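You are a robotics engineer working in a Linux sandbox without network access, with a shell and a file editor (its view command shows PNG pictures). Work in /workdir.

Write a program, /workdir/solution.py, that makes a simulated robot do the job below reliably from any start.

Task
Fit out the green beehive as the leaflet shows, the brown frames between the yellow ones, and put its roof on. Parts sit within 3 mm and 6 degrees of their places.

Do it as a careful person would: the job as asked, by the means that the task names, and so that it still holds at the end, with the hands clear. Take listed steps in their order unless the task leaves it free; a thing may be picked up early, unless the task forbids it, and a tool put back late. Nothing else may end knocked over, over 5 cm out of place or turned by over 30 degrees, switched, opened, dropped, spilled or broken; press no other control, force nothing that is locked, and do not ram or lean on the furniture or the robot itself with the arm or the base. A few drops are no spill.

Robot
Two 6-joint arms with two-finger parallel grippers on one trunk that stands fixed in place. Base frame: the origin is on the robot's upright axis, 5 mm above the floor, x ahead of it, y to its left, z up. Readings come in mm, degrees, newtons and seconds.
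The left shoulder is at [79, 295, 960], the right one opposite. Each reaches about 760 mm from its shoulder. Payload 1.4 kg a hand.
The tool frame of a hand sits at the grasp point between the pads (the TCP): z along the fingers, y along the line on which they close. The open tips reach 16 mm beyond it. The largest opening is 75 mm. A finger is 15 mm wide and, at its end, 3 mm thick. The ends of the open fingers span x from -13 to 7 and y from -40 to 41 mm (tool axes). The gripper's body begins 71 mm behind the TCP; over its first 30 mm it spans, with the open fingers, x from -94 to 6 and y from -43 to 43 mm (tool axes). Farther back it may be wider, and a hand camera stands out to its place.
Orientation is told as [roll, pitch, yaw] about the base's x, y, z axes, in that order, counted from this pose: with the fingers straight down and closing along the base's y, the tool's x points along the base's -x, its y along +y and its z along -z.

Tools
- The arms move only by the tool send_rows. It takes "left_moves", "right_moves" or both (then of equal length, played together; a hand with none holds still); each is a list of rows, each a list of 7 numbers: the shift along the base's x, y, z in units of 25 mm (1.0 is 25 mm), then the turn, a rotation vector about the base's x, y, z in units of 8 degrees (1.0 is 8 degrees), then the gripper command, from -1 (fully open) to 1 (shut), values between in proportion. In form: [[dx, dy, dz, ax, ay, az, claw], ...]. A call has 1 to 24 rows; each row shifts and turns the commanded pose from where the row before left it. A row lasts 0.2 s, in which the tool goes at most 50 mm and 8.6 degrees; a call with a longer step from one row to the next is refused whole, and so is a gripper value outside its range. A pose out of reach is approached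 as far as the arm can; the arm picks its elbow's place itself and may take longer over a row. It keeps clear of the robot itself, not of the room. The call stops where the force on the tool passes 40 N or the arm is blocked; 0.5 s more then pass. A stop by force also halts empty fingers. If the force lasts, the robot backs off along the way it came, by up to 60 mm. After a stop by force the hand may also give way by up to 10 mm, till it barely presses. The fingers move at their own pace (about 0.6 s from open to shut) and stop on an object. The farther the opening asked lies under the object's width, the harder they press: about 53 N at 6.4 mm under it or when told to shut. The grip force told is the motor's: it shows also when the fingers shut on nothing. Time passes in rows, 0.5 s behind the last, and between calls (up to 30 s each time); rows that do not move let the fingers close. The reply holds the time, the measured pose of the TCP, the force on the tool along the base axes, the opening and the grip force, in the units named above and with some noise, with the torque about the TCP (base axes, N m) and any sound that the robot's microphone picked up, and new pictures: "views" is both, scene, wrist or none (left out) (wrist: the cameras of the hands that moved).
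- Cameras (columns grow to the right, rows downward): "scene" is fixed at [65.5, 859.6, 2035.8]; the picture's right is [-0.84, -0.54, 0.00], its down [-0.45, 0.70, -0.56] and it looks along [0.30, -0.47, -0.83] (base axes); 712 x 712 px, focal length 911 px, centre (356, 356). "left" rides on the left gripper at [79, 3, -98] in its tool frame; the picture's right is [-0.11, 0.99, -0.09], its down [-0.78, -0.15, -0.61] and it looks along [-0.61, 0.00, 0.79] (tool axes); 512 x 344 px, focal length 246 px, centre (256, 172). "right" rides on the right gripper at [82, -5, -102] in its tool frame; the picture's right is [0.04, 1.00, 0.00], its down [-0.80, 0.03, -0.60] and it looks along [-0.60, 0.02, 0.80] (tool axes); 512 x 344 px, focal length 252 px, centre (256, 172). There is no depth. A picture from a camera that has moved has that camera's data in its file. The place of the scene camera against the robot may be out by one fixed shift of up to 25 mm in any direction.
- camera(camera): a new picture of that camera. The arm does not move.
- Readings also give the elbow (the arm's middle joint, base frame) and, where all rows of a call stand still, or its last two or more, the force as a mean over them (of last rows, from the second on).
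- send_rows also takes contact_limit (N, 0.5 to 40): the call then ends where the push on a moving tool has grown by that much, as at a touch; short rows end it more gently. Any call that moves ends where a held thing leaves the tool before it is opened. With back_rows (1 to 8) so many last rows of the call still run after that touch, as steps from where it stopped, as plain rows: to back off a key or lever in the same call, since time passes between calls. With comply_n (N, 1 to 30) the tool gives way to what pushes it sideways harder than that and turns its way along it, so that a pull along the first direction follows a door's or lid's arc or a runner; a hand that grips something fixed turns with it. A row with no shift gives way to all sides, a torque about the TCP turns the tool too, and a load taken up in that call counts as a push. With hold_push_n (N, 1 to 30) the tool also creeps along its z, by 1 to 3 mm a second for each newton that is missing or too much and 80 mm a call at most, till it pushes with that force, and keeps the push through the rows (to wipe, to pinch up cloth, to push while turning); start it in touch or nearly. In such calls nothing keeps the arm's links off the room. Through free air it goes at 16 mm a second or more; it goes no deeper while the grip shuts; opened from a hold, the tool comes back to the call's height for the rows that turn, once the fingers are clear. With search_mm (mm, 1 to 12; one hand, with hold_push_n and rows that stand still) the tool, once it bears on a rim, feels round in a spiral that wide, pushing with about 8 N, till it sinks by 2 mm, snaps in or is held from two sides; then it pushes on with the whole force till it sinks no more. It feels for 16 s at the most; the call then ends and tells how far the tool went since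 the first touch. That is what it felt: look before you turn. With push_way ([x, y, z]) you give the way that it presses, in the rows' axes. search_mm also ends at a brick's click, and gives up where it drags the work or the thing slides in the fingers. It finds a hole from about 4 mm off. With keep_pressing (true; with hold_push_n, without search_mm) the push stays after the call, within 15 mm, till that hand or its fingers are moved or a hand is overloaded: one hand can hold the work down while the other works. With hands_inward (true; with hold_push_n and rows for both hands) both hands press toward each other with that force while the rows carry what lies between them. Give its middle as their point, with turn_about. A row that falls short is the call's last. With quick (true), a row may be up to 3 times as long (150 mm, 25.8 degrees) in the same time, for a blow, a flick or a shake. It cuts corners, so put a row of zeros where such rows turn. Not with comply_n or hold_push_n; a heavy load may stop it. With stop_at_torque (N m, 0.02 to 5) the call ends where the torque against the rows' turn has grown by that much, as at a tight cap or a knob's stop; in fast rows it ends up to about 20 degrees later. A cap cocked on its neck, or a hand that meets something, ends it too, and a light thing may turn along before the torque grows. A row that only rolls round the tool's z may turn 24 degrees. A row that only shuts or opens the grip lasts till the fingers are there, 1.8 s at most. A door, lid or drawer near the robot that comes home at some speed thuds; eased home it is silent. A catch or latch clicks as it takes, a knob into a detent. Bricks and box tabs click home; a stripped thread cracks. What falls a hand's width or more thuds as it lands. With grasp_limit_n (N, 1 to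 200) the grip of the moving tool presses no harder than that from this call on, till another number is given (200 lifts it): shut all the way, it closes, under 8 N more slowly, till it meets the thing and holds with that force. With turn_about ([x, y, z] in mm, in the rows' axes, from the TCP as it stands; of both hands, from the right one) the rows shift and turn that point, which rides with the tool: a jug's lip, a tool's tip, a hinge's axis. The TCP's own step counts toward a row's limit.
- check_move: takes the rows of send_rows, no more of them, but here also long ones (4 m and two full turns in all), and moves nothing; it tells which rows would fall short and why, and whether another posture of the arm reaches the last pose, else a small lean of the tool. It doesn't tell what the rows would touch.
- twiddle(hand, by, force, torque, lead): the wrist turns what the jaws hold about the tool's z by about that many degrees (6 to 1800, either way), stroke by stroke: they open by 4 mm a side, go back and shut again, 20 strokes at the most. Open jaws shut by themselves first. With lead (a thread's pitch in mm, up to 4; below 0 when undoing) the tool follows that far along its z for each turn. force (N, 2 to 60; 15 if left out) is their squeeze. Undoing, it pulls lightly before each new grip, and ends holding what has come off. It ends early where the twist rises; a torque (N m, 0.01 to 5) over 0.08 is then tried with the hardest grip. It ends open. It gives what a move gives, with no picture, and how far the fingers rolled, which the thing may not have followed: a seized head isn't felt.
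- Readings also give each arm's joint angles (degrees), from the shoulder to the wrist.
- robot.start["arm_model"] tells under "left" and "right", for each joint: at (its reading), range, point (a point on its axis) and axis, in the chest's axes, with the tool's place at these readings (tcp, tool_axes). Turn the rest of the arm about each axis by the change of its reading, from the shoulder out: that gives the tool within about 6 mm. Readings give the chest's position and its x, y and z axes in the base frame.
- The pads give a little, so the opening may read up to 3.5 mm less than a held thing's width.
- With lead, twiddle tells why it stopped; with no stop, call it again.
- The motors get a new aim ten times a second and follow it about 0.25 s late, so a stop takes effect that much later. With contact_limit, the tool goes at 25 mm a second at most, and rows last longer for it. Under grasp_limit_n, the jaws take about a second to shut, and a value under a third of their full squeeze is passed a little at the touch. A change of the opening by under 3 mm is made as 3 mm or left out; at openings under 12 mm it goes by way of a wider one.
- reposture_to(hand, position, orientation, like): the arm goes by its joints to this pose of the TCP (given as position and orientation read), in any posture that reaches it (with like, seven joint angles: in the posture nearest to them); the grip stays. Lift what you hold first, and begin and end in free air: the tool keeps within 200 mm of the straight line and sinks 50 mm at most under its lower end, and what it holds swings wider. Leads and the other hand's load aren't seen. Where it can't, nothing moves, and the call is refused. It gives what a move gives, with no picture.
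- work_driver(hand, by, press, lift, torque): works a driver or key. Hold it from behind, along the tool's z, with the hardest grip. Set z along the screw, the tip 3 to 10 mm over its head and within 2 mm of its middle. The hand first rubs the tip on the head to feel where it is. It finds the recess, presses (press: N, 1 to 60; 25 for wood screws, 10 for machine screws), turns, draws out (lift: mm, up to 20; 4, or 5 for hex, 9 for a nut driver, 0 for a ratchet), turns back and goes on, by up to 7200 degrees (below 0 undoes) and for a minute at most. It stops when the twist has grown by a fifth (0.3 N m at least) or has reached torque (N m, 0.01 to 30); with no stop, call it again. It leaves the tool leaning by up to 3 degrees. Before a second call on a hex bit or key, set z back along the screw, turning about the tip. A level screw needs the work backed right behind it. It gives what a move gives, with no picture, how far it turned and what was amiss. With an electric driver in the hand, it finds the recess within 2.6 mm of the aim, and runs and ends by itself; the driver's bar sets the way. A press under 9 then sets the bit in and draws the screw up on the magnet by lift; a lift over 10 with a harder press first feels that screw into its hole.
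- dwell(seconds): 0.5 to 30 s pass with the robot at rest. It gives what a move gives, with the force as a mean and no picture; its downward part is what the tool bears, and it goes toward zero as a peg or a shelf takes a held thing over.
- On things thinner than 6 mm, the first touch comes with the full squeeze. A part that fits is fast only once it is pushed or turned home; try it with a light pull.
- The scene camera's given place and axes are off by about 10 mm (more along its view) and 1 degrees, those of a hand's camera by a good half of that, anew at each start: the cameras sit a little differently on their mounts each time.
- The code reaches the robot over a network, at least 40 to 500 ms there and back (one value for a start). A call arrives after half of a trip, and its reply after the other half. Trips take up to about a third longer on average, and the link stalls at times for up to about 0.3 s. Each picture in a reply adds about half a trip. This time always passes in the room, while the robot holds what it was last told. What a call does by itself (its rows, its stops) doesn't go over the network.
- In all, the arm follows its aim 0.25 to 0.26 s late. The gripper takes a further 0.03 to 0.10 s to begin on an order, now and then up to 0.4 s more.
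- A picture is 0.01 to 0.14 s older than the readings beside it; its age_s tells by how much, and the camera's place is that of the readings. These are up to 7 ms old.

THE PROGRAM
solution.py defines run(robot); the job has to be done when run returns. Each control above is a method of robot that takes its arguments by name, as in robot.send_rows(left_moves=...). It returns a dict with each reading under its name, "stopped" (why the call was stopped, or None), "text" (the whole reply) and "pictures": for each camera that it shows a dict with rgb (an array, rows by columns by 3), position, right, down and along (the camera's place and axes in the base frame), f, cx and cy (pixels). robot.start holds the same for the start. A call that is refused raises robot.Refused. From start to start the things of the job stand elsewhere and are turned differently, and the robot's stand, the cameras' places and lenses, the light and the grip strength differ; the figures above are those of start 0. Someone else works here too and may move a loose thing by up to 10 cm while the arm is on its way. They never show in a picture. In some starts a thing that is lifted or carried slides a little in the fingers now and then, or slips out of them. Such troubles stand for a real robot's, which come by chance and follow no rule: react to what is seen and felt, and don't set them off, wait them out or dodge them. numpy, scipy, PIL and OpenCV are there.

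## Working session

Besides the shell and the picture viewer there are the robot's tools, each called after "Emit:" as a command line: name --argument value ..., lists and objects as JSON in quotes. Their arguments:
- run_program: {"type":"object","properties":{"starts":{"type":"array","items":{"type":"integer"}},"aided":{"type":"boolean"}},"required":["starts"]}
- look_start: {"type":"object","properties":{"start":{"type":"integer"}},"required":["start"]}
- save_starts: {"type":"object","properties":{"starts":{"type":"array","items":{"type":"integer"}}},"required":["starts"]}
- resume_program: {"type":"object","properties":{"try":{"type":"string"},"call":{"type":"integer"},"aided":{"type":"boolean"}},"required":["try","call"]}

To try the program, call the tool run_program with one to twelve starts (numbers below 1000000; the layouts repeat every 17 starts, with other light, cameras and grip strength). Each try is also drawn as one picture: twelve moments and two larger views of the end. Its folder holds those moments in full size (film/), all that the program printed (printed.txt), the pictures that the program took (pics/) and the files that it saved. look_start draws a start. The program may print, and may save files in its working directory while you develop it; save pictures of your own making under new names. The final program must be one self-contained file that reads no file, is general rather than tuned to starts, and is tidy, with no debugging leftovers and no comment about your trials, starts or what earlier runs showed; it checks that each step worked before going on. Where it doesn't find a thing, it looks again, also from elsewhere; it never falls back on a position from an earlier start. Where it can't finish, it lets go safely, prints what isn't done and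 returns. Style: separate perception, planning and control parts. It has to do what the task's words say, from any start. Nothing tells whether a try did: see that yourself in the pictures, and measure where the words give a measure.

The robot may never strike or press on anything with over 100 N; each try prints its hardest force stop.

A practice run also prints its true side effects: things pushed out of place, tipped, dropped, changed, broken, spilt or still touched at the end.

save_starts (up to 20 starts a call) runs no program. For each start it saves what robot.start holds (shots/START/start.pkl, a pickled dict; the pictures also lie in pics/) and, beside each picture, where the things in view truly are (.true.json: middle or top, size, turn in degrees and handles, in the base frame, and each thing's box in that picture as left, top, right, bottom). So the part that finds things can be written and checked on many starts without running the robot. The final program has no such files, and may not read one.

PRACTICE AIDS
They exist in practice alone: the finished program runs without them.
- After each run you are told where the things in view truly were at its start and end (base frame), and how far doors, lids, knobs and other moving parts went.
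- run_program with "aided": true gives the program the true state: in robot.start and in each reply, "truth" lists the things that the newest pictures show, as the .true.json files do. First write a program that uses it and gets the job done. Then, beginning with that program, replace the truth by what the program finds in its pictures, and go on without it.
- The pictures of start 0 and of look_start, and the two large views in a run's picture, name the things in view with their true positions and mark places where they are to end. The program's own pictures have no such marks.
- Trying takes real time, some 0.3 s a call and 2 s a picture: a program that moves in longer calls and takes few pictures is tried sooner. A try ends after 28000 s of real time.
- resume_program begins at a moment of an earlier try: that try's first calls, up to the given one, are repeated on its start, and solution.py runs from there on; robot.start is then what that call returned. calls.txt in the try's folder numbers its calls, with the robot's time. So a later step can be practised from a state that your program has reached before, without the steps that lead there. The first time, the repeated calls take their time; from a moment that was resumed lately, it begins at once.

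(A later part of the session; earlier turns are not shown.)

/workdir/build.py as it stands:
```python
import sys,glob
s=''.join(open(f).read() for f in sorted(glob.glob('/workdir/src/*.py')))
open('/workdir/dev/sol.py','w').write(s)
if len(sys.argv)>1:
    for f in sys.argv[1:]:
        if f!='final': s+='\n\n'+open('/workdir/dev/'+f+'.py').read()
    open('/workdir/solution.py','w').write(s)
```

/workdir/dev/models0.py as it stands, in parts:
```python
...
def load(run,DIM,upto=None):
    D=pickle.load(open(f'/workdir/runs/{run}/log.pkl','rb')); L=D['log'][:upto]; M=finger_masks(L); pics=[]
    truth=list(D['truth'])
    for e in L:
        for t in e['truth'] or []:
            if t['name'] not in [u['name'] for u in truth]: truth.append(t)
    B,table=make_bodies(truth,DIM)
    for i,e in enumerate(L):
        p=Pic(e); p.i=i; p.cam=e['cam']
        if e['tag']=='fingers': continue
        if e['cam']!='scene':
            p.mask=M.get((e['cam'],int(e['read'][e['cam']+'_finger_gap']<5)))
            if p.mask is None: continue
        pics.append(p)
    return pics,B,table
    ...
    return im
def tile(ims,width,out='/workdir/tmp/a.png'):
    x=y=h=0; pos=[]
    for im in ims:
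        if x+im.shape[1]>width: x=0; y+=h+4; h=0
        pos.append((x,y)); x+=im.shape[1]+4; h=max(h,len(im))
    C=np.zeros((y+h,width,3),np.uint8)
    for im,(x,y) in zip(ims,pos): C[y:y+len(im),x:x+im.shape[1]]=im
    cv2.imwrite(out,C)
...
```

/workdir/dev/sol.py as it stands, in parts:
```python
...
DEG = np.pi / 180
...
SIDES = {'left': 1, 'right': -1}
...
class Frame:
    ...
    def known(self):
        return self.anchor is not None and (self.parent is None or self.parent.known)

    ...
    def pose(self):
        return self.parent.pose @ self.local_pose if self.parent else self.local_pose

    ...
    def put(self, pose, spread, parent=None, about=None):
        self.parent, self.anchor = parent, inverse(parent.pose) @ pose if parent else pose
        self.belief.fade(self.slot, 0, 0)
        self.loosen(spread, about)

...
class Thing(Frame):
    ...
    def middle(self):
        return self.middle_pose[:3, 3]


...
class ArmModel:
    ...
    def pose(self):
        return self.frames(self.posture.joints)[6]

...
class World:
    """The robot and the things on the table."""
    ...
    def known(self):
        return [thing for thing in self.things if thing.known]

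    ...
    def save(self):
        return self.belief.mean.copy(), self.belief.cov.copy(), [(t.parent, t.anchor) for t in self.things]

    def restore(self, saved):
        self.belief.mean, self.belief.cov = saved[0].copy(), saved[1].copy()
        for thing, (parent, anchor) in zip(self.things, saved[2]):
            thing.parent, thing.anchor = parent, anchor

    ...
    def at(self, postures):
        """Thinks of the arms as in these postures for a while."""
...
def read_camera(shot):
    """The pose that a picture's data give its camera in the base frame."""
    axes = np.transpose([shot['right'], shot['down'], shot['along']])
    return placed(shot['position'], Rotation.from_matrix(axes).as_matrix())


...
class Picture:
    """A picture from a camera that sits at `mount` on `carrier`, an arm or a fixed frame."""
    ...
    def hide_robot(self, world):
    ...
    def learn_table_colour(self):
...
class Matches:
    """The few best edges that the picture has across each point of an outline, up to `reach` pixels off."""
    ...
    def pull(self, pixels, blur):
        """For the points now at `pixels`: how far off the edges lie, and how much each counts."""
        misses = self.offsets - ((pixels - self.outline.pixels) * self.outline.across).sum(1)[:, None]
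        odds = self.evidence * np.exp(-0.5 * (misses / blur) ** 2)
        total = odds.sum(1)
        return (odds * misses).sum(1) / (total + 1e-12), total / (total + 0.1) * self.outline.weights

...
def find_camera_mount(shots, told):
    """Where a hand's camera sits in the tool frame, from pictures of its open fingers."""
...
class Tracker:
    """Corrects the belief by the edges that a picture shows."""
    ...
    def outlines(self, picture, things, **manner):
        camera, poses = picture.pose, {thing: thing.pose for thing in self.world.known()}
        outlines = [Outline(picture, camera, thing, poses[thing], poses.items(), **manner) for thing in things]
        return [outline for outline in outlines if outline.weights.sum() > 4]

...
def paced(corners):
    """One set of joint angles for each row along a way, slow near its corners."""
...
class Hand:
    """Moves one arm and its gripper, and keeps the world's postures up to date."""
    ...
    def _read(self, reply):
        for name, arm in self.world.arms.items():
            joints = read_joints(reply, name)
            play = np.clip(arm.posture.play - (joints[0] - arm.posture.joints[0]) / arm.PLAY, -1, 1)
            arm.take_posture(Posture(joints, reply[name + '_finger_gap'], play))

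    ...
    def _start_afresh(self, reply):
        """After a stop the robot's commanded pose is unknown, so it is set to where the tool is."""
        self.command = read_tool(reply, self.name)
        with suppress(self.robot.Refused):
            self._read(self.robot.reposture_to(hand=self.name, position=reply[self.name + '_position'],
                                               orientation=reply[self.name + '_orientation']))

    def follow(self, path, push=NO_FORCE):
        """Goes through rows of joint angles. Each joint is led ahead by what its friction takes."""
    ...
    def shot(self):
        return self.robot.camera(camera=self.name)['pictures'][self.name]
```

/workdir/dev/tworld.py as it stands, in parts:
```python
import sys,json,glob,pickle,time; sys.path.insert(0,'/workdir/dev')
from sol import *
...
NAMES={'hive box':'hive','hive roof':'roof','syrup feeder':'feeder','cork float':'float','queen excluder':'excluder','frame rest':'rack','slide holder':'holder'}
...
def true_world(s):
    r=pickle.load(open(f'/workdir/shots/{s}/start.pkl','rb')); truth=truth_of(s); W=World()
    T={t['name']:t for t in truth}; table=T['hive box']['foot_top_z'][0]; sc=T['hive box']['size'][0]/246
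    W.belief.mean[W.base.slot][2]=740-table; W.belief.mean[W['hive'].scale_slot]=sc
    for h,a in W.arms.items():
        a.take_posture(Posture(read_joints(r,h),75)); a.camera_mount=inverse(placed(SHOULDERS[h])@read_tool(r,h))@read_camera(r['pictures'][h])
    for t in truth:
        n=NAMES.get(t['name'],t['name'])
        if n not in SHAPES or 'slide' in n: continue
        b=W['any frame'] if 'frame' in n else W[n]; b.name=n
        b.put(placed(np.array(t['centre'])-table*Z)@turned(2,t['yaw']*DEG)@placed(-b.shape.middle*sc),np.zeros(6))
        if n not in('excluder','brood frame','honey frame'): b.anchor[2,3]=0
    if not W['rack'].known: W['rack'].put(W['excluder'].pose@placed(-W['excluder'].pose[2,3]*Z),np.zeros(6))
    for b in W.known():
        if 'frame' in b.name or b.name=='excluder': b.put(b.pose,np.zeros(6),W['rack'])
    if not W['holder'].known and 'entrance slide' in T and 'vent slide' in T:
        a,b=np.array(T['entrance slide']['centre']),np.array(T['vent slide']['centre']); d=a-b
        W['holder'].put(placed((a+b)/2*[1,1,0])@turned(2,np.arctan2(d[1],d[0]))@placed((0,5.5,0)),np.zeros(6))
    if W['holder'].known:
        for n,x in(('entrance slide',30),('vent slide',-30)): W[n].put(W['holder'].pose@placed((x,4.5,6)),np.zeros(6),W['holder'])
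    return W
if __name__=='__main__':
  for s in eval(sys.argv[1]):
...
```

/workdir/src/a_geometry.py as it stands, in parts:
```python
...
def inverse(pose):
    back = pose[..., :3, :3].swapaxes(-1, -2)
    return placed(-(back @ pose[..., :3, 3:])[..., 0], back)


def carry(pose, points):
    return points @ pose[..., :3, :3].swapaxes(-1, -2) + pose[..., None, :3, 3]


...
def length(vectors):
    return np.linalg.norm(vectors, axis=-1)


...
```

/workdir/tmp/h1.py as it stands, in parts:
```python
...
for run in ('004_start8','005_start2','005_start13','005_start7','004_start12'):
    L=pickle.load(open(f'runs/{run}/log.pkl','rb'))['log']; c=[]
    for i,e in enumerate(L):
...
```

```bash
cd /workdir && cat > dev/c3.py <<'EOF'
SURVEY = np.array([(38,10,90,78,0,10),(8,10,90,78,0,-6),(-24,10,90,84,0,0),(-42,26,66,80,6,0),(-14,38,52,70,-8,-8),(-12,38,50,80,-10,70),(14,38,52,70,8,8),(24,38,50,80,12,-70),(-14,38,50,80,12,-60)])*DEG
def run(robot):
    world=World(); hands={h:Hand(robot,world,a) for h,a in world.arms.items()}
    for h,hand in hands.items():
        s=SIDES[h]
        for i,q in enumerate(list(SURVEY*[s,1,1,1,s,s])+[np.array([45*s,0,100,78,0,0])*DEG]):
            if i==4: hand.claw=0.9
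            if i==5 and h=='right': hand._start_afresh(robot.dwell(seconds=.5))
            hand.follow(paced([hand.joints,q])); hand.shot()
            NOTES.append((h,q,hand.joints,hand.servo.belief.mean.copy()))
    robot.camera(camera='scene')
EOF
python build.py c3 log
```

```text
(no output)
```

Emit:
run_program --starts '[17,18,19,20,21,22,23,24,25]' --aided true

```text
start 17: the program ran to its end; ended at 79 s after 45 calls; force stops 0; side effects: none; picture: runs/010_start17/film.png
truly, at the start (base frame, mm): hive box middle [517.0, 132.0, 809.0], turned -81.0 degrees; honey frame middle [744.0, -174.0, 810.0], turned -49.0 degrees; brood frame middle [667.0, -84.0, 810.0], turned 131.0 degrees; brood frame middle [693.0, -114.0, 810.0], turned -49.0 degrees; honey frame middle [770.0, -203.0, 810.0], turned -49.0 degrees; queen excluder middle [719.0, -144.0, 805.0], turned 131.0 degrees; syrup feeder middle [315.0, 261.0, 778.0], turned -166.0 degrees; cork float middle [387.0, 362.0, 774.0], turned -70.0 degrees; crown board middle [502.0, -210.0, 748.0], turned -85.0 degrees; cell plug middle [358.0, 66.0, 748.0], turned -65.0 degrees; feed bung middle [371.0, 12.0, 748.0], turned -106.0 degrees; hive roof middle [384.0, 508.0, 767.0], turned 0.0 degrees; entrance slide middle [567.0, 350.0, 772.0], turned -8.0 degrees; vent slide middle [511.0, 360.0, 772.0], turned 152.0 degrees; landing board middle [340.0, 141.0, 746.0], turned -91.0 degrees; slide holder middle [538.0, 360.0, 750.0], turned -8.0 degrees
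truly, at the end (base frame, mm): hive box middle [517.0, 132.0, 809.0], turned -81.0 degrees; honey frame middle [744.0, -174.0, 810.0], turned -49.0 degrees; brood frame middle [667.0, -84.0, 810.0], turned 131.0 degrees; brood frame middle [693.0, -114.0, 810.0], turned -49.0 degrees; honey frame middle [770.0, -203.0, 810.0], turned -49.0 degrees; queen excluder middle [719.0, -144.0, 805.0], turned 131.0 degrees; syrup feeder middle [315.0, 261.0, 778.0], turned -166.0 degrees; cork float middle [387.0, 362.0, 774.0], turned -70.0 degrees; crown board middle [502.0, -210.0, 748.0], turned -85.0 degrees; cell plug middle [358.0, 66.0, 748.0], turned -65.0 degrees; feed bung middle [371.0, 12.0, 748.0], turned -106.0 degrees; hive roof middle [384.0, 508.0, 767.0], turned 0.0 degrees; entrance slide middle [567.0, 350.0, 772.0], turned -8.0 degrees; vent slide middle [511.0, 360.0, 772.0], turned 152.0 degrees; landing board middle [340.0, 141.0, 746.0], turned -91.0 degrees; slide holder middle [538.0, 360.0, 750.0], turned -8.0 degrees
calls 46 cpu 1

start 18: the program ran to its end; ended at 87 s after 45 calls; force stops 0; side effects: none; picture: runs/010_start18/film.png
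truly, at the start (base frame, mm): hive box middle [589.0, -38.0, 813.0], turned -102.0 degrees; honey frame middle [535.0, -336.0, 814.0], turned 108.0 degrees; brood frame middle [499.0, -223.0, 814.0], turned -73.0 degrees; brood frame middle [511.0, -261.0, 814.0], turned 108.0 degrees; honey frame middle [547.0, -373.0, 814.0], turned 108.0 degrees; queen excluder middle [523.0, -298.0, 808.0], turned 108.0 degrees; syrup feeder middle [612.0, 168.0, 782.0], turned -88.0 degrees; cork float middle [459.0, 168.0, 778.0], turned -104.0 degrees; crown board middle [325.0, -347.0, 752.0], turned -107.0 degrees; cell plug middle [418.0, -129.0, 752.0], turned -93.0 degrees; feed bung middle [351.0, -11.0, 752.0], turned -99.0 degrees; hive roof middle [575.0, 321.0, 771.0], turned -5.0 degrees; entrance slide middle [344.0, 95.0, 775.0], turned -99.0 degrees; vent slide middle [353.0, 157.0, 775.0], turned -99.0 degrees; landing board middle [419.0, 33.0, 750.0], turned -128.0 degrees; slide holder middle [354.0, 125.0, 752.0], turned -99.0 degrees
truly, at the end (base frame, mm): hive box middle [589.0, -38.0, 813.0], turned -102.0 degrees; honey frame middle [535.0, -336.0, 814.0], turned 108.0 degrees; brood frame middle [499.0, -223.0, 814.0], turned -73.0 degrees; brood frame middle [511.0, -261.0, 814.0], turned 108.0 degrees; honey frame middle [547.0, -373.0, 814.0], turned 108.0 degrees; queen excluder middle [523.0, -298.0, 808.0], turned 108.0 degrees; syrup feeder middle [612.0, 168.0, 782.0], turned -88.0 degrees; cork float middle [459.0, 168.0, 778.0], turned -104.0 degrees; crown board middle [325.0, -347.0, 752.0], turned -107.0 degrees; cell plug middle [418.0, -129.0, 752.0], turned -93.0 degrees; feed bung middle [351.0, -11.0, 752.0], turned -99.0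 degrees; hive roof middle [575.0, 321.0, 771.0], turned -5.0 degrees; entrance slide middle [344.0, 95.0, 775.0], turned -99.0 degrees; vent slide middle [353.0, 157.0, 775.0], turned -99.0 degrees; landing board middle [419.0, 33.0, 750.0], turned -128.0 degrees; frame rest middle [523.0, -298.0, 799.0], turned -72.0 degrees
calls 46 cpu 1

start 19: the program ran to its end; ended at 87 s after 45 calls; force stops 0; side effects: none; picture: runs/010_start19/film.png
truly, at the start (base frame, mm): hive box middle [528.0, -132.0, 810.0], turned -101.0 degrees; honey frame middle [475.0, -373.0, 812.0], turned 80.0 degrees; brood frame middle [483.0, -332.0, 812.0], turned 80.0 degrees; brood frame middle [454.0, -494.0, 812.0], turned 80.0 degrees; honey frame middle [461.0, -453.0, 812.0], turned 80.0 degrees; queen excluder middle [468.0, -413.0, 806.0], turned 80.0 degrees; syrup feeder middle [384.0, 155.0, 779.0], turned 156.0 degrees; cork float middle [473.0, 120.0, 774.0], turned -98.0 degrees; crown board middle [291.0, -411.0, 747.0], turned -95.0 degrees; cell plug middle [326.0, -230.0, 747.0], turned -131.0 degrees; feed bung middle [366.0, -142.0, 747.0], turned -109.0 degrees; hive roof middle [627.0, 247.0, 767.0], turned -14.0 degrees; entrance slide middle [659.0, 52.0, 771.0], turned -36.0 degrees; vent slide middle [606.0, 90.0, 771.0], turned -36.0 degrees; landing board middle [331.0, -25.0, 745.0], turned -101.0 degrees; frame rest middle [468.0, -413.0, 796.0], turned -100.0 degrees
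truly, at the end (base frame, mm): hive box middle [528.0, -132.0, 810.0], turned -101.0 degrees; honey frame middle [475.0, -373.0, 812.0], turned 80.0 degrees; brood frame middle [483.0, -332.0, 812.0], turned 80.0 degrees; brood frame middle [454.0, -494.0, 812.0], turned 80.0 degrees; honey frame middle [461.0, -453.0, 812.0], turned 80.0 degrees; queen excluder middle [468.0, -413.0, 806.0], turned 80.0 degrees; syrup feeder middle [384.0, 155.0, 779.0], turned 156.0 degrees; cork float middle [473.0, 120.0, 774.0], turned -98.0 degrees; crown board middle [291.0, -411.0, 747.0], turned -95.0 degrees; cell plug middle [326.0, -230.0, 747.0], turned -131.0 degrees; feed bung middle [366.0, -142.0, 747.0], turned -109.0 degrees; hive roof middle [627.0, 247.0, 767.0], turned -14.0 degrees; entrance slide middle [659.0, 52.0, 771.0], turned -36.0 degrees; vent slide middle [606.0, 90.0, 771.0], turned -36.0 degrees; landing board middle [331.0, -25.0, 745.0], turned -101.0 degrees; frame rest middle [468.0, -413.0, 796.0], turned -100.0 degrees
calls 46 cpu 1

start 20: the program ran to its end; ended at 85 s after 45 calls; force stops 0; side effects: none; picture: runs/010_start20/film.png
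truly, at the start (base frame, mm): hive box middle [561.0, 63.0, 803.0], turned -90.0 degrees; honey frame middle [558.0, -193.0, 805.0], turned 81.0 degrees; brood frame middle [552.0, -231.0, 805.0], turned 81.0 degrees; brood frame middle [534.0, -346.0, 805.0], turned -99.0 degrees; honey frame middle [540.0, -308.0, 805.0], turned -99.0 degrees; queen excluder middle [546.0, -269.0, 799.0], turned 81.0 degrees; syrup feeder middle [419.0, 237.0, 773.0], turned 137.0 degrees; cork float middle [304.0, 218.0, 769.0], turned -167.0 degrees; crown board middle [371.0, -301.0, 744.0], turned -87.0 degrees; cell plug middle [321.0, -6.0, 743.0], turned -85.0 degrees; feed bung middle [383.0, 23.0, 743.0], turned -98.0 degrees; hive roof middle [431.0, 419.0, 762.0], turned 5.0 degrees; entrance slide middle [525.0, 301.0, 767.0], turned -20.0 degrees; vent slide middle [591.0, 304.0, 767.0], turned -179.0 degrees; landing board middle [314.0, 86.0, 742.0], turned -98.0 degrees; frame rest middle [546.0, -269.0, 790.0], turned -99.0 degrees
truly, at the end (base frame, mm): hive box middle [561.0, 63.0, 803.0], turned -90.0 degrees; honey frame middle [558.0, -193.0, 805.0], turned 81.0 degrees; brood frame middle [552.0, -231.0, 805.0], turned 81.0 degrees; brood frame middle [534.0, -346.0, 805.0], turned -99.0 degrees; honey frame middle [540.0, -308.0, 805.0], turned -99.0 degrees; queen excluder middle [546.0, -269.0, 799.0], turned 81.0 degrees; syrup feeder middle [419.0, 237.0, 773.0], turned 137.0 degrees; cork float middle [304.0, 218.0, 769.0], turned -167.0 degrees; crown board middle [371.0, -301.0, 744.0], turned -87.0 degrees; cell plug middle [321.0, -6.0, 743.0], turned -85.0 degrees; feed bung middle [383.0, 23.0, 743.0], turned -98.0 degrees; hive roof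 middle [431.0, 419.0, 762.0], turned 5.0 degrees; entrance slide middle [525.0, 301.0, 767.0], turned -20.0 degrees; vent slide middle [591.0, 304.0, 767.0], turned -179.0 degrees; landing board middle [314.0, 86.0, 742.0], turned -98.0 degrees; frame rest middle [546.0, -269.0, 790.0], turned -99.0 degrees
calls 46 cpu 1

start 21: the program ran to its end; ended at 73 s after 45 calls; force stops 0; side effects: none; picture: runs/010_start21/film.png
truly, at the start (base frame, mm): hive box middle [547.0, -77.0, 807.0], turned -69.0 degrees; honey frame middle [466.0, -385.0, 809.0], turned -117.0 degrees; brood frame middle [519.0, -281.0, 809.0], turned -117.0 degrees; brood frame middle [501.0, -316.0, 809.0], turned -117.0 degrees; honey frame middle [449.0, -419.0, 809.0], turned -117.0 degrees; queen excluder middle [484.0, -350.0, 803.0], turned 63.0 degrees; syrup feeder middle [603.0, 197.0, 777.0], turned -119.0 degrees; cork float middle [465.0, 191.0, 773.0], turned -83.0 degrees; crown board middle [302.0, -307.0, 748.0], turned -98.0 degrees; cell plug middle [386.0, -9.0, 747.0], turned -115.0 degrees; feed bung middle [307.0, -59.0, 747.0], turned -85.0 degrees; hive roof middle [568.0, 373.0, 766.0], turned -9.0 degrees; entrance slide middle [345.0, 189.0, 771.0], turned -106.0 degrees; vent slide middle [361.0, 243.0, 771.0], turned -106.0 degrees; landing board middle [412.0, 94.0, 746.0], turned -111.0 degrees; frame rest middle [484.0, -350.0, 794.0], turned -117.0 degrees
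truly, at the end (base frame, mm): hive box middle [547.0, -77.0, 807.0], turned -69.0 degrees; honey frame middle [466.0, -385.0, 809.0], turned -117.0 degrees; brood frame middle [519.0, -281.0, 809.0], turned -117.0 degrees; brood frame middle [501.0, -316.0, 809.0], turned -117.0 degrees; honey frame middle [449.0, -419.0, 809.0], turned -117.0 degrees; queen excluder middle [484.0, -350.0, 803.0], turned 63.0 degrees; syrup feeder middle [603.0, 197.0, 777.0], turned -119.0 degrees; cork float middle [465.0, 191.0, 773.0], turned -83.0 degrees; crown board middle [302.0, -307.0, 748.0], turned -98.0 degrees; cell plug middle [386.0, -9.0, 747.0], turned -115.0 degrees; feed bung middle [307.0, -59.0, 747.0], turned -85.0 degrees; hive roof middle [568.0, 373.0, 766.0], turned -9.0 degrees; entrance slide middle [345.0, 189.0, 771.0], turned -106.0 degrees; vent slide middle [361.0, 243.0, 771.0], turned -106.0 degrees; landing board middle [412.0, 94.0, 746.0], turned -111.0 degrees; frame rest middle [484.0, -350.0, 794.0], turned -117.0 degrees
calls 46 cpu 1

start 22: the program ran to its end; ended at 72 s after 45 calls; force stops 0; side effects: none; picture: runs/010_start22/film.png
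truly, at the start (base frame, mm): hive box middle [564.0, -68.0, 805.0], turned -86.0 degrees; honey frame middle [496.0, -277.0, 806.0], turned 86.0 degrees; brood frame middle [498.0, -239.0, 806.0], turned 86.0 degrees; brood frame middle [490.0, -352.0, 806.0], turned 86.0 degrees; honey frame middle [487.0, -390.0, 806.0], turned 86.0 degrees; queen excluder middle [493.0, -315.0, 801.0], turned 86.0 degrees; syrup feeder middle [582.0, 127.0, 776.0], turned -83.0 degrees; cork float middle [454.0, 164.0, 772.0], turned -112.0 degrees; crown board middle [307.0, -350.0, 747.0], turned -111.0 degrees; cell plug middle [294.0, -134.0, 746.0], turned -97.0 degrees; feed bung middle [342.0, -175.0, 746.0], turned -116.0 degrees; hive roof middle [544.0, 320.0, 765.0], turned 3.0 degrees; entrance slide middle [339.0, 117.0, 770.0], turned 104.0 degrees; vent slide middle [355.0, 164.0, 770.0], turned 81.0 degrees; landing board middle [370.0, -16.0, 745.0], turned -65.0 degrees; frame rest middle [493.0, -315.0, 792.0], turned -94.0 degrees
truly, at the end (base frame, mm): hive box middle [564.0, -68.0, 805.0], turned -86.0 degrees; honey frame middle [496.0, -277.0, 806.0], turned 86.0 degrees; brood frame middle [498.0, -239.0, 806.0], turned 86.0 degrees; brood frame middle [490.0, -352.0, 806.0], turned 86.0 degrees; honey frame middle [487.0, -390.0, 806.0], turned 86.0 degrees; queen excluder middle [493.0, -315.0, 801.0], turned 86.0 degrees; syrup feeder middle [582.0, 127.0, 776.0], turned -83.0 degrees; cork float middle [454.0, 164.0, 772.0], turned -112.0 degrees; crown board middle [307.0, -350.0, 747.0], turned -111.0 degrees; cell plug middle [294.0, -134.0, 746.0], turned -97.0 degrees; feed bung middle [342.0, -175.0, 746.0], turned -116.0 degrees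; hive roof middle [544.0, 320.0, 765.0], turned 3.0 degrees; entrance slide middle [339.0, 117.0, 770.0], turned 104.0 degrees; vent slide middle [355.0, 164.0, 770.0], turned 81.0 degrees; landing board middle [370.0, -16.0, 745.0], turned -65.0 degrees; frame rest middle [493.0, -315.0, 792.0], turned -94.0 degrees
calls 46 cpu 1

start 23: the program ran to its end; ended at 81 s after 45 calls; force stops 0; side effects: none; picture: runs/010_start23/film.png
truly, at the start (base frame, mm): hive box middle [520.0, 150.0, 800.0], turned -59.0 degrees; honey frame middle [669.0, -55.0, 801.0], turned 63.0 degrees; brood frame middle [619.0, -154.0, 801.0], turned -117.0 degrees; brood frame middle [636.0, -121.0, 801.0], turned 63.0 degrees; honey frame middle [686.0, -22.0, 801.0], turned -117.0 degrees; queen excluder middle [653.0, -88.0, 796.0], turned 63.0 degrees; syrup feeder middle [446.0, 363.0, 771.0], turned 79.0 degrees; cork float middle [603.0, 422.0, 767.0], turned 126.0 degrees; crown board middle [469.0, -202.0, 743.0], turned -77.0 degrees; cell plug middle [444.0, -39.0, 742.0], turned -95.0 degrees; feed bung middle [381.0, -13.0, 742.0], turned -130.0 degrees; hive roof middle [442.0, 544.0, 760.0], turned 36.0 degrees; entrance slide middle [341.0, 251.0, 765.0], turned 113.0 degrees; vent slide middle [314.0, 296.0, 765.0], turned -68.0 degrees; landing board middle [348.0, 155.0, 741.0], turned -75.0 degrees; slide holder middle [329.0, 271.0, 744.0], turned -68.0 degrees
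truly, at the end (base frame, mm): hive box middle [520.0, 150.0, 800.0], turned -59.0 degrees; honey frame middle [669.0, -55.0, 801.0], turned 63.0 degrees; brood frame middle [619.0, -154.0, 801.0], turned -117.0 degrees; brood frame middle [636.0, -121.0, 801.0], turned 63.0 degrees; queen excluder middle [653.0, -88.0, 796.0], turned 63.0 degrees; syrup feeder middle [446.0, 363.0, 771.0], turned 79.0 degrees; cork float middle [603.0, 422.0, 767.0], turned 126.0 degrees; crown board middle [469.0, -202.0, 743.0], turned -77.0 degrees; cell plug middle [444.0, -39.0, 742.0], turned -95.0 degrees; feed bung middle [381.0, -13.0, 742.0], turned -130.0 degrees; hive roof middle [442.0, 544.0, 760.0], turned 36.0 degrees; entrance slide middle [341.0, 251.0, 765.0], turned 113.0 degrees; vent slide middle [314.0, 296.0, 765.0], turned -68.0 degrees; landing board middle [348.0, 155.0, 741.0], turned -75.0 degrees; slide holder middle [329.0, 271.0, 744.0], turned -68.0 degrees
calls 46 cpu 1

start 24: the program ran to its end; ended at 83 s after 45 calls; force stops 0; side effects: none; picture: runs/010_start24/film.png
truly, at the start (base frame, mm): hive box middle [540.0, -38.0, 819.0], turned -97.0 degrees; honey frame middle [525.0, -322.0, 820.0], turned 72.0 degrees; brood frame middle [513.0, -360.0, 820.0], turned 72.0 degrees; brood frame middle [488.0, -436.0, 820.0], turned 72.0 degrees; honey frame middle [476.0, -474.0, 820.0], turned 72.0 degrees; queen excluder middle [501.0, -398.0, 814.0], turned 72.0 degrees; syrup feeder middle [346.0, 140.0, 788.0], turned 176.0 degrees; cork float middle [617.0, 146.0, 783.0], turned 94.0 degrees; crown board middle [304.0, -357.0, 757.0], turned -98.0 degrees; cell plug middle [291.0, -95.0, 757.0],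 turned -117.0 degrees; feed bung middle [361.0, -182.0, 757.0], turned -62.0 degrees; hive roof middle [513.0, 320.0, 776.0], turned 3.0 degrees; entrance slide middle [423.0, 168.0, 781.0], turned -180.0 degrees; vent slide middle [488.0, 168.0, 781.0], turned -180.0 degrees; landing board middle [338.0, 6.0, 755.0], turned -104.0 degrees; frame rest middle [501.0, -398.0, 805.0], turned -108.0 degrees
truly, at the end (base frame, mm): hive box middle [540.0, -38.0, 819.0], turned -97.0 degrees; honey frame middle [525.0, -322.0, 820.0], turned 72.0 degrees; brood frame middle [513.0, -360.0, 820.0], turned 72.0 degrees; brood frame middle [488.0, -436.0, 820.0], turned 72.0 degrees; honey frame middle [476.0, -474.0, 820.0], turned 72.0 degrees; queen excluder middle [501.0, -398.0, 814.0], turned 72.0 degrees; syrup feeder middle [346.0, 140.0, 788.0], turned 176.0 degrees; cork float middle [617.0, 146.0, 783.0], turned 94.0 degrees; crown board middle [304.0, -357.0, 757.0], turned -98.0 degrees; cell plug middle [291.0, -95.0, 757.0], turned -117.0 degrees; feed bung middle [361.0, -182.0, 757.0], turned -62.0 degrees; hive roof middle [513.0, 320.0, 776.0], turned 3.0 degrees; entrance slide middle [423.0, 168.0, 781.0], turned -180.0 degrees; vent slide middle [488.0, 168.0, 781.0], turned -180.0 degrees; landing board middle [338.0, 6.0, 755.0], turned -104.0 degrees; frame rest middle [501.0, -398.0, 805.0], turned -108.0 degrees
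calls 46 cpu 1

start 25: the program ran to its end; ended at 74 s after 45 calls; force stops 0; side effects: none; picture: runs/010_start25/film.png
truly, at the start (base frame, mm): hive box middle [554.0, -62.0, 822.0], turned -106.0 degrees; honey frame middle [515.0, -339.0, 823.0], turned 90.0 degrees; brood frame middle [514.0, -461.0, 823.0], turned -90.0 degrees; brood frame middle [514.0, -421.0, 823.0], turned 90.0 degrees; honey frame middle [515.0, -298.0, 823.0], turned -90.0 degrees; queen excluder middle [515.0, -380.0, 817.0], turned 90.0 degrees; syrup feeder middle [609.0, 127.0, 790.0], turned -96.0 degrees; cork float middle [466.0, 176.0, 786.0], turned -104.0 degrees; crown board middle [334.0, -340.0, 759.0], turned -108.0 degrees; cell plug middle [405.0, -124.0, 758.0], turned -90.0 degrees; feed bung middle [304.0, -101.0, 758.0], turned -98.0 degrees; hive roof middle [609.0, 297.0, 778.0], turned -13.0 degrees; entrance slide middle [362.0, 118.0, 783.0], turned -94.0 degrees; vent slide middle [367.0, 180.0, 783.0], turned -94.0 degrees; landing board middle [386.0, -31.0, 757.0], turned -119.0 degrees; frame rest middle [515.0, -380.0, 808.0], turned -90.0 degrees
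truly, at the end (base frame, mm): hive box middle [554.0, -62.0, 822.0], turned -106.0 degrees; honey frame middle [515.0, -339.0, 823.0], turned 90.0 degrees; brood frame middle [514.0, -461.0, 823.0], turned -90.0 degrees; brood frame middle [514.0, -421.0, 823.0], turned 90.0 degrees; honey frame middle [515.0, -298.0, 823.0], turned -90.0 degrees; queen excluder middle [515.0, -380.0, 817.0], turned 90.0 degrees; syrup feeder middle [609.0, 127.0, 790.0], turned -96.0 degrees; cork float middle [466.0, 176.0, 786.0], turned -104.0 degrees; crown board middle [334.0, -340.0, 759.0], turned -108.0 degrees; cell plug middle [405.0, -124.0, 758.0], turned -90.0 degrees; feed bung middle [304.0, -101.0, 758.0], turned -98.0 degrees; hive roof middle [609.0, 297.0, 778.0], turned -13.0 degrees; entrance slide middle [362.0, 118.0, 783.0], turned -94.0 degrees; vent slide middle [367.0, 180.0, 783.0], turned -94.0 degrees; landing board middle [386.0, -31.0, 757.0], turned -119.0 degrees; frame rest middle [515.0, -380.0, 808.0], turned -90.0 degrees
calls 46 cpu 1
```

```bash
cd /workdir && cat > dev/rp.py <<'EOF'
import sys,pickle,time,glob; sys.path.insert(0,'/workdir/dev')
from tworld import *
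def calls_of(run):
    d=glob.glob(f'/workdir/runs/{run}')[0]; L=pickle.load(open(d+'/log.pkl','rb'))
    return d,L['calls'],L['notes']
def with_rgb(d,i,r):
    r=dict(r); r['pictures']={c:{**p,'rgb':cv2.imread(f'{d}/pics/{i:03d}_{c}.png')[:,:,::-1].copy()} for c,p in r['pictures'].items()}; return r
def overlay(W,pic,sc=2,things=None,mask=True):
    im=cv2.resize((np.clip(pic.colours,0,1)**.85*255).astype(np.uint8)[:,:,::-1],None,fx=sc,fy=sc,interpolation=cv2.INTER_CUBIC).copy()
    sv=W.save()
    with W.at(pic.postures):
        for o in Tracker(W).outlines(pic,things or W.known(),spacing=3):
            m=Matches(o,3); _,w=m.pull(o.pixels,.8)
            for p,wi,w0 in zip(o.pixels,w,o.weights): cv2.circle(im,tuple((((p+.5)*sc-.5)*8).round().astype(int)),6,(0,255,0) if wi>.5*w0 else (0,0,255),-1,cv2.LINE_AA,3)
    W.restore(sv)
    if mask:
        h=cv2.resize(pic.hidden,None,fx=sc,fy=sc,interpolation=cv2.INTER_NEAREST); im[(cv2.dilate(h,np.ones((2,2)))-h)>0]=(255,128,0)
    return im[::-1,::-1].copy() if pic.size[0]==512 else cv2.copyMakeBorder(cv2.resize(im,(int(344*sc),)*2,interpolation=cv2.INTER_AREA),0,0,0,int(512*sc)-int(344*sc),cv2.BORDER_CONSTANT)
def tile(ims,cols,out='/workdir/tmp/a.png',labels=None):
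    ims=list(ims)
    for i,im in enumerate(ims): cv2.putText(im,str(labels[i] if labels else i),(5,18),0,.6,(0,255,255),2)
    while len(ims)%cols: ims.append(ims[0]*0)
    cv2.imwrite(out,np.vstack([np.hstack(ims[k:k+cols]) for k in range(0,len(ims),cols)]))
def errors(W,truth):
    out=[]
    for t in W.things:
        c=[u for u in truth if NAMES.get(u['name'],u['name'])==t.name]
        if not t.known: out.append(t.name+' MISSING'); continue
        if not c: continue
        p=carry(inverse(W.base.pose),t.middle[None])[0]; u=min(c,key=lambda u:length(u['centre']-p)); e=p-u['centre']
        per=360 if t.name in('hive','crown board','landing board') else 180
        yaw=(np.degrees(np.arctan2(t.pose[1,0],t.pose[0,0]))-u['yaw']+per/2)%per-per/2
        if any(k in t.name for k in('bung','plug','slide')): yaw=0
        out.append((t.name,e,yaw))
    return out
EOF
cat > tmp/v1.py <<'EOF'
import sys; sys.path.insert(0,'/workdir/dev')
from rp import *
def survey_of(s):
    d,calls,notes=calls_of(f'01[01]_start{s}')
    W=World(); robot=SimpleNamespace(start=with_rgb(d,0,calls[0][2])); hands={h:Hand(robot,W,a) for h,a in W.arms.items()}
    shots=[(c,p,{h:a.posture for h,a in W.arms.items()}) for c,p in robot.start['pictures'].items()]; truth=list(robot.start.get('truth',[]))
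    for i,(name,kw,r) in enumerate(calls):
        if i==0: continue
        if 'left_position' in r: hands['left']._read(r)
        for c,p in with_rgb(d,i,r)['pictures'].items(): shots.append((c,p,{h:a.posture for h,a in W.arms.items()}))
        truth+=r.get('truth') or []
    for h,a in W.arms.items(): a.camera_mount=find_camera_mount([p for c,p,ps in shots if c==h and ps[h].gap>74],a.camera_mount)
    cam=W.base.pose@read_camera(robot.start['pictures']['scene']); W.scene_camera.put(cam,(14,14,18,.8,.8,.8),W.base)
    pics=[]
    for c,p,ps in shots:
        pic=Picture(p,W.scene_camera,np.eye(4),ps) if c=='scene' else Picture(p,W.arms[c],W.arms[c].camera_mount,ps); pic.name=c
        with W.at(ps): pic.hide_robot(W); pic.learn_table_colour()
        pics.append(pic)
    return W,pics,truth,notes
if __name__=='__main__':
    t0=time.time(); W,pics,truth,notes=survey_of(int(sys.argv[1])); print(time.time()-t0)
    for h,q,j,m in notes: print(h,(j-q)/DEG,m[:12]/DEG)
    tile([overlay(W,p,.75) for p in pics],5)
EOF
python tmp/v1.py 18
```

```text
[ WARN:0@0.254] global loadsave.cpp:275 findDecoder imread_('/workdir/runs/010_start18/pics/004_left.png'): can't open/read file: check file path/integrity
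Traceback (most recent call last):
  File "/workdir/tmp/v1.py", line 21, in <module>
    t0=time.time(); W,pics,truth,notes=survey_of(int(sys.argv[1])); print(time.time()-t0)
                                       ~~~~~~~~~^^^^^^^^^^^^^^^^^^
  File "/workdir/tmp/v1.py", line 10, in survey_of
    for c,p in with_rgb(d,i,r)['pictures'].items(): shots.append((c,p,{h:a.posture for h,a in W.arms.items()}))
               ~~~~~~~~^^^^^^^
  File "/workdir/dev/rp.py", line 7, in with_rgb
    r=dict(r); r['pictures']={c:{**p,'rgb':cv2.imread(f'{d}/pics/{i:03d}_{c}.png')[:,:,::-1].copy()} for c,p in r['pictures'].items()}; return r
                                           ~~~~~~~~~~~~~~~~~~~~~~~~~~~~~~~~~~~~~~~^^^^^^^^^^
TypeError: 'NoneType' object is not subscriptable
```

View /workdir/tmp/a.png

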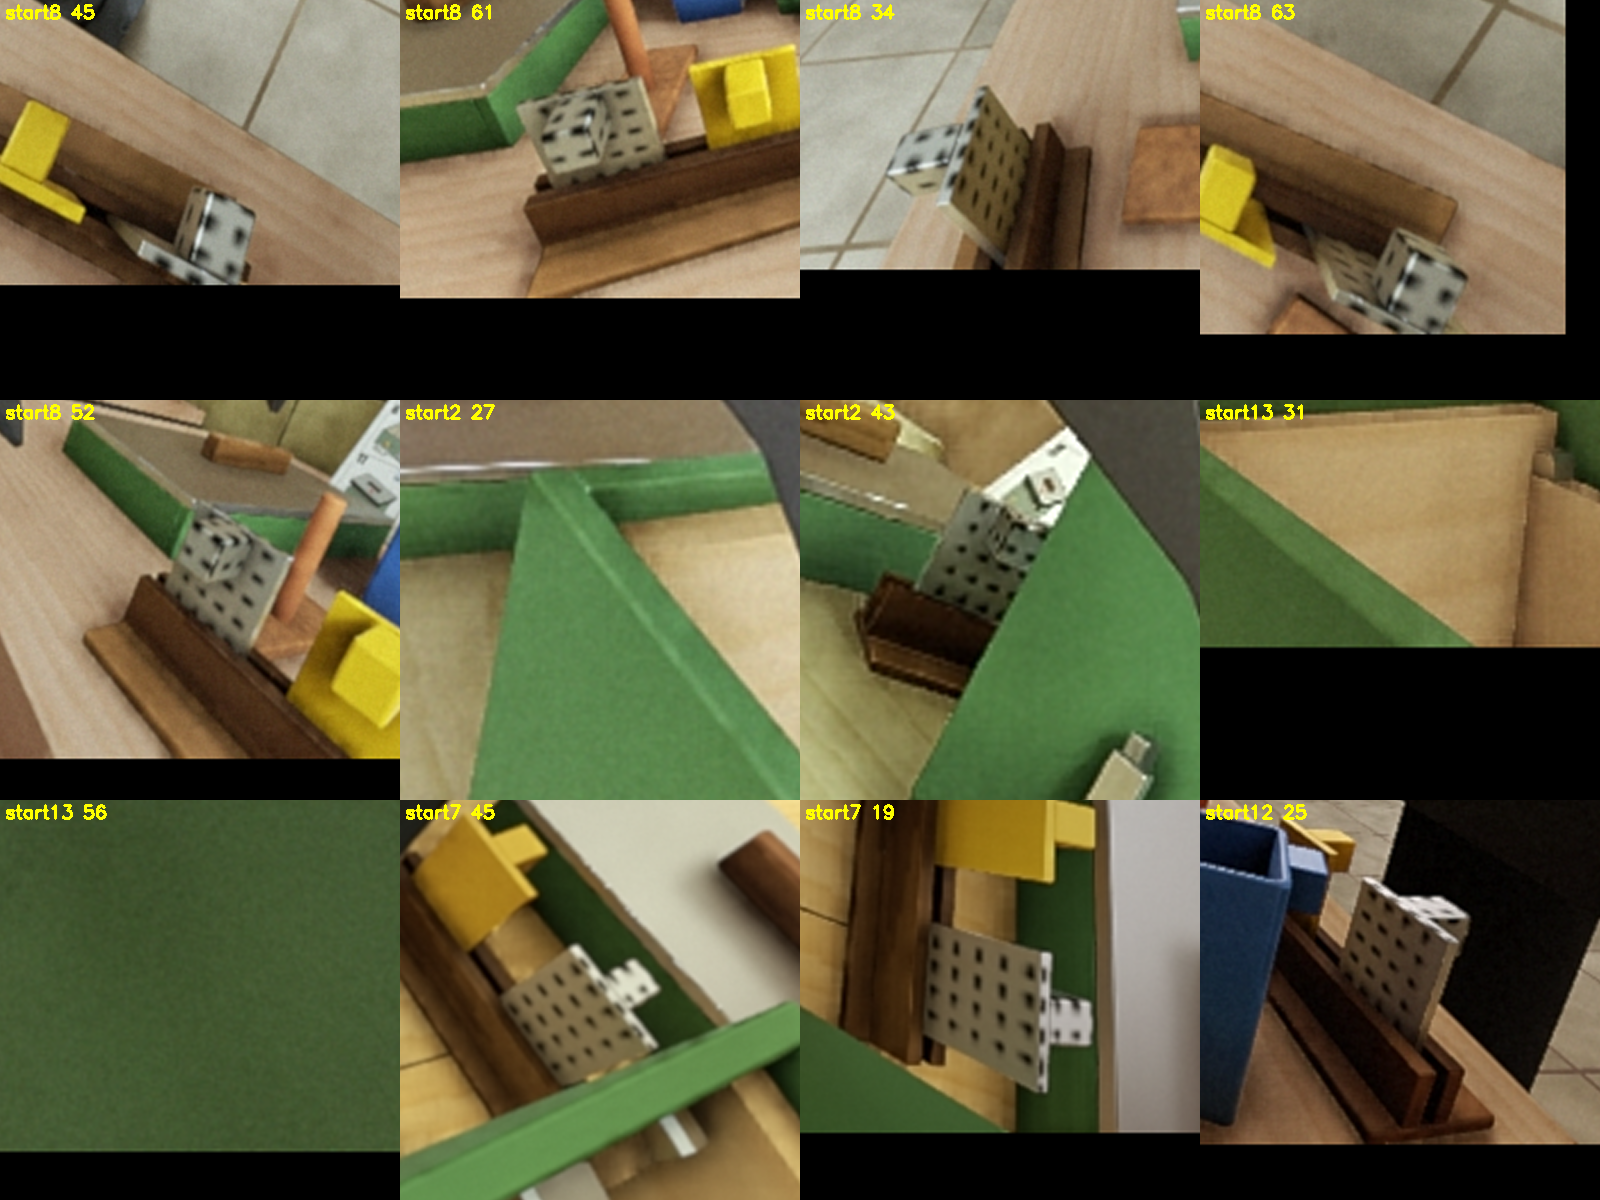

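```bash
cd /workdir && ls runs/010_start18/pics/*.png | xargs -n1 basename | tr '\n' ' '; cat runs/010_start18/calls.txt | tr '\n' ';'; ls runs/010_start17/pics/*.png | wc -l;  ls runs/010_start19/pics/*.png | wc -l
```

```text
000_left.png 000_right.png 000_scene.png 002_left.png 005_left.png 007_left.png 010_left.png 012_left.png 015_left.png 017_left.png 020_left.png 022_left.png 026_left.png 029_right.png 031_right.png 034_right.png 036_right.png 039_right.png 044_right.png 046_right.png 049_right.png 051_right.png 055_right.png 056_scene.png 1 4.1 s send_rows;2 4.4 s camera;3 7.8 s send_rows;4 8.1 s camera;5 10.6 s send_rows;6 10.9 s camera;7 13.5 s send_rows;8 13.8 s camera;9 16.7 s send_rows;10 17.1 s camera;11 21.8 s send_rows;12 22.1 s camera;13 26.0 s send_rows;14 26.3 s camera;15 30.7 s send_rows;16 31.0 s camera;17 34.7 s send_rows;18 35.0 s camera;19 38.6 s send_rows;20 42.0 s send_rows;21 42.3 s camera;22 45.7 s send_rows;23 46.0 s camera;24 49.4 s send_rows;25 49.7 s camera;26 52.2 s send_rows;27 52.5 s camera;28 55.1 s send_rows;29 55.4 s camera;30 58.4 s send_rows;31 58.7 s camera;32 60.1 s dwell;33 61.2 s reposture_to;34 65.8 s send_rows;35 66.1 s camera;36 69.9 s send_rows;37 70.2 s camera;38 74.5 s send_rows;39 74.8 s camera;40 78.6 s send_rows;41 78.9 s camera;42 82.5 s send_rows;43 85.9 s send_rows;44 86.2 s camera;45 86.6 s camera;24
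24
```

```bash
cd /workdir && python - <<'EOF'
s=open('dev/rp.py').read()
s=s.replace("""    return d,L['calls'],L['notes']
""","""    files={c:sorted(glob.glob(f'{d}/pics/*_{c}.png'),key=lambda f:int(f.split('/')[-1].split('_')[0])) for c in('left','right','scene')}
    for _,_,r in L['calls']:
        if isinstance(r,dict):
            for c,p in r['pictures'].items(): p['file']=files[c].pop(0) if files[c] else None
    return d,L['calls'],L['notes']
""").replace("""cv2.imread(f'{d}/pics/{i:03d}_{c}.png')""","cv2.imread(p['file'])")
open('dev/rp.py','w').write(s)
EOF
python tmp/v1.py 18
```

```text
0.8954658508300781
left [-0.01 -0.7   0.39 -0.02 -0.11 -0.3 ] [ 0.27  0.67  0.58  0.65  0.45  0.34 -0.05  0.12 -0.12  0.09  0.05 -0.11]
left [-0.1   0.22 -0.21 -0.03 -0.    0.2 ] [ 0.24  0.67  0.58  0.65  0.45  0.37 -0.1   0.12 -0.12  0.09  0.05 -0.05]
left [ 0.2  -0.29  0.3  -0.11 -0.5   0.1 ] [ 0.27  0.67  0.58  0.67  0.45  0.34 -0.04  0.12 -0.12  0.06  0.05 -0.02]
left [ 0.16 -0.19  0.09 -0.02 -0.39 -0.32] [ 0.29  0.71  0.6   0.67  0.52  0.34  0.01  0.06 -0.09  0.06 -0.11 -0.02]
left [-0.   -0.02  0.   -0.18  0.18 -0.39] [ 0.29  0.71  0.6   0.65  0.56  0.3   0.01  0.05 -0.09  0.02 -0.04 -0.12]
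left [-0.01  0.17 -0.92  0.59 -0.03 -0.29] [ 0.29  0.71  0.52  0.56  0.56  0.34  0.    0.05 -0.31  0.17 -0.05 -0.21]
left [-0.13 -0.3   0.67 -0.25  0.37  0.22] [ 0.3   0.71  0.42  0.54  0.5   0.36 -0.04  0.05 -0.11  0.12  0.06 -0.15]
left [ 0.09  0.46 -0.63  0.49  0.09  0.27] [ 0.3   0.71  0.37  0.49  0.49  0.38 -0.01  0.05 -0.26  0.24  0.08 -0.08]
left [ 0.11  0.69 -0.6   0.12 -0.78  0.17] [ 0.31  0.71  0.37  0.49  0.49  0.36  0.04  0.05 -0.26  0.24  0.08 -0.03]
left [-0.05 -0.28  0.12 -0.08 -0.21  0.19] [ 0.31  0.68  0.35  0.49  0.47  0.35  0.02 -0.06 -0.23  0.22  0.02  0.02]
right [-0.1   0.07  0.2  -0.09  0.2   0.1 ] [ 0.24  0.79  0.69  0.63  0.45  0.42 -0.09  0.37 -0.19  0.07  0.05  0.04]
right [-0.03  0.12  0.01 -0.02  0.06  0.21] [ 0.25  0.79  0.69  0.63  0.45  0.37 -0.11  0.37 -0.19  0.07  0.05  0.1 ]
right [ 0.01 -0.89  0.22 -0.2   0.37 -0.1 ] [ 0.25  0.61  0.69  0.67  0.45  0.36 -0.1   0.09 -0.19  0.01  0.05  0.08]
right [-0.11 -0.18  0.31 -0.21  0.3   0.1 ] [ 0.26  0.64  0.72  0.65  0.51  0.36 -0.13  0.04 -0.1  -0.04  0.17  0.08]
right [ 0.08 -0.14  0.07 -0.51 -0.09  0.2 ] [ 0.28  0.65  0.73  0.6   0.53  0.33 -0.11  0.01 -0.08 -0.15  0.14  0.13]
right [ 0.08  0.16 -0.48  0.35  0.02 -0.2 ] [ 0.29  0.65  0.7   0.55  0.52  0.31 -0.08  0.01 -0.19 -0.06  0.14  0.08]
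right [ 0.06 -0.27  1.14 -0.06 -0.13 -0.07] [ 0.29  0.65  0.46  0.54  0.5   0.31 -0.06  0.01  0.19 -0.07  0.11  0.06]
right [-0.05  0.33 -0.18  0.   -0.11 -0.18] [ 0.29  0.65  0.44  0.54  0.49  0.33 -0.08  0.01  0.15 -0.07  0.08  0.02]
right [ 0.05  0.01  0.59 -0.22  0.4  -0.1 ] [ 0.28  0.65  0.44  0.54  0.49  0.32 -0.06  0.01  0.15 -0.07  0.08 -0.01]
right [-0.01 -0.08 -0.08 -0.12 -0.2   0.3 ] [ 0.28  0.64  0.45  0.53  0.52  0.34 -0.06 -0.02  0.13 -0.11  0.02  0.07]
```

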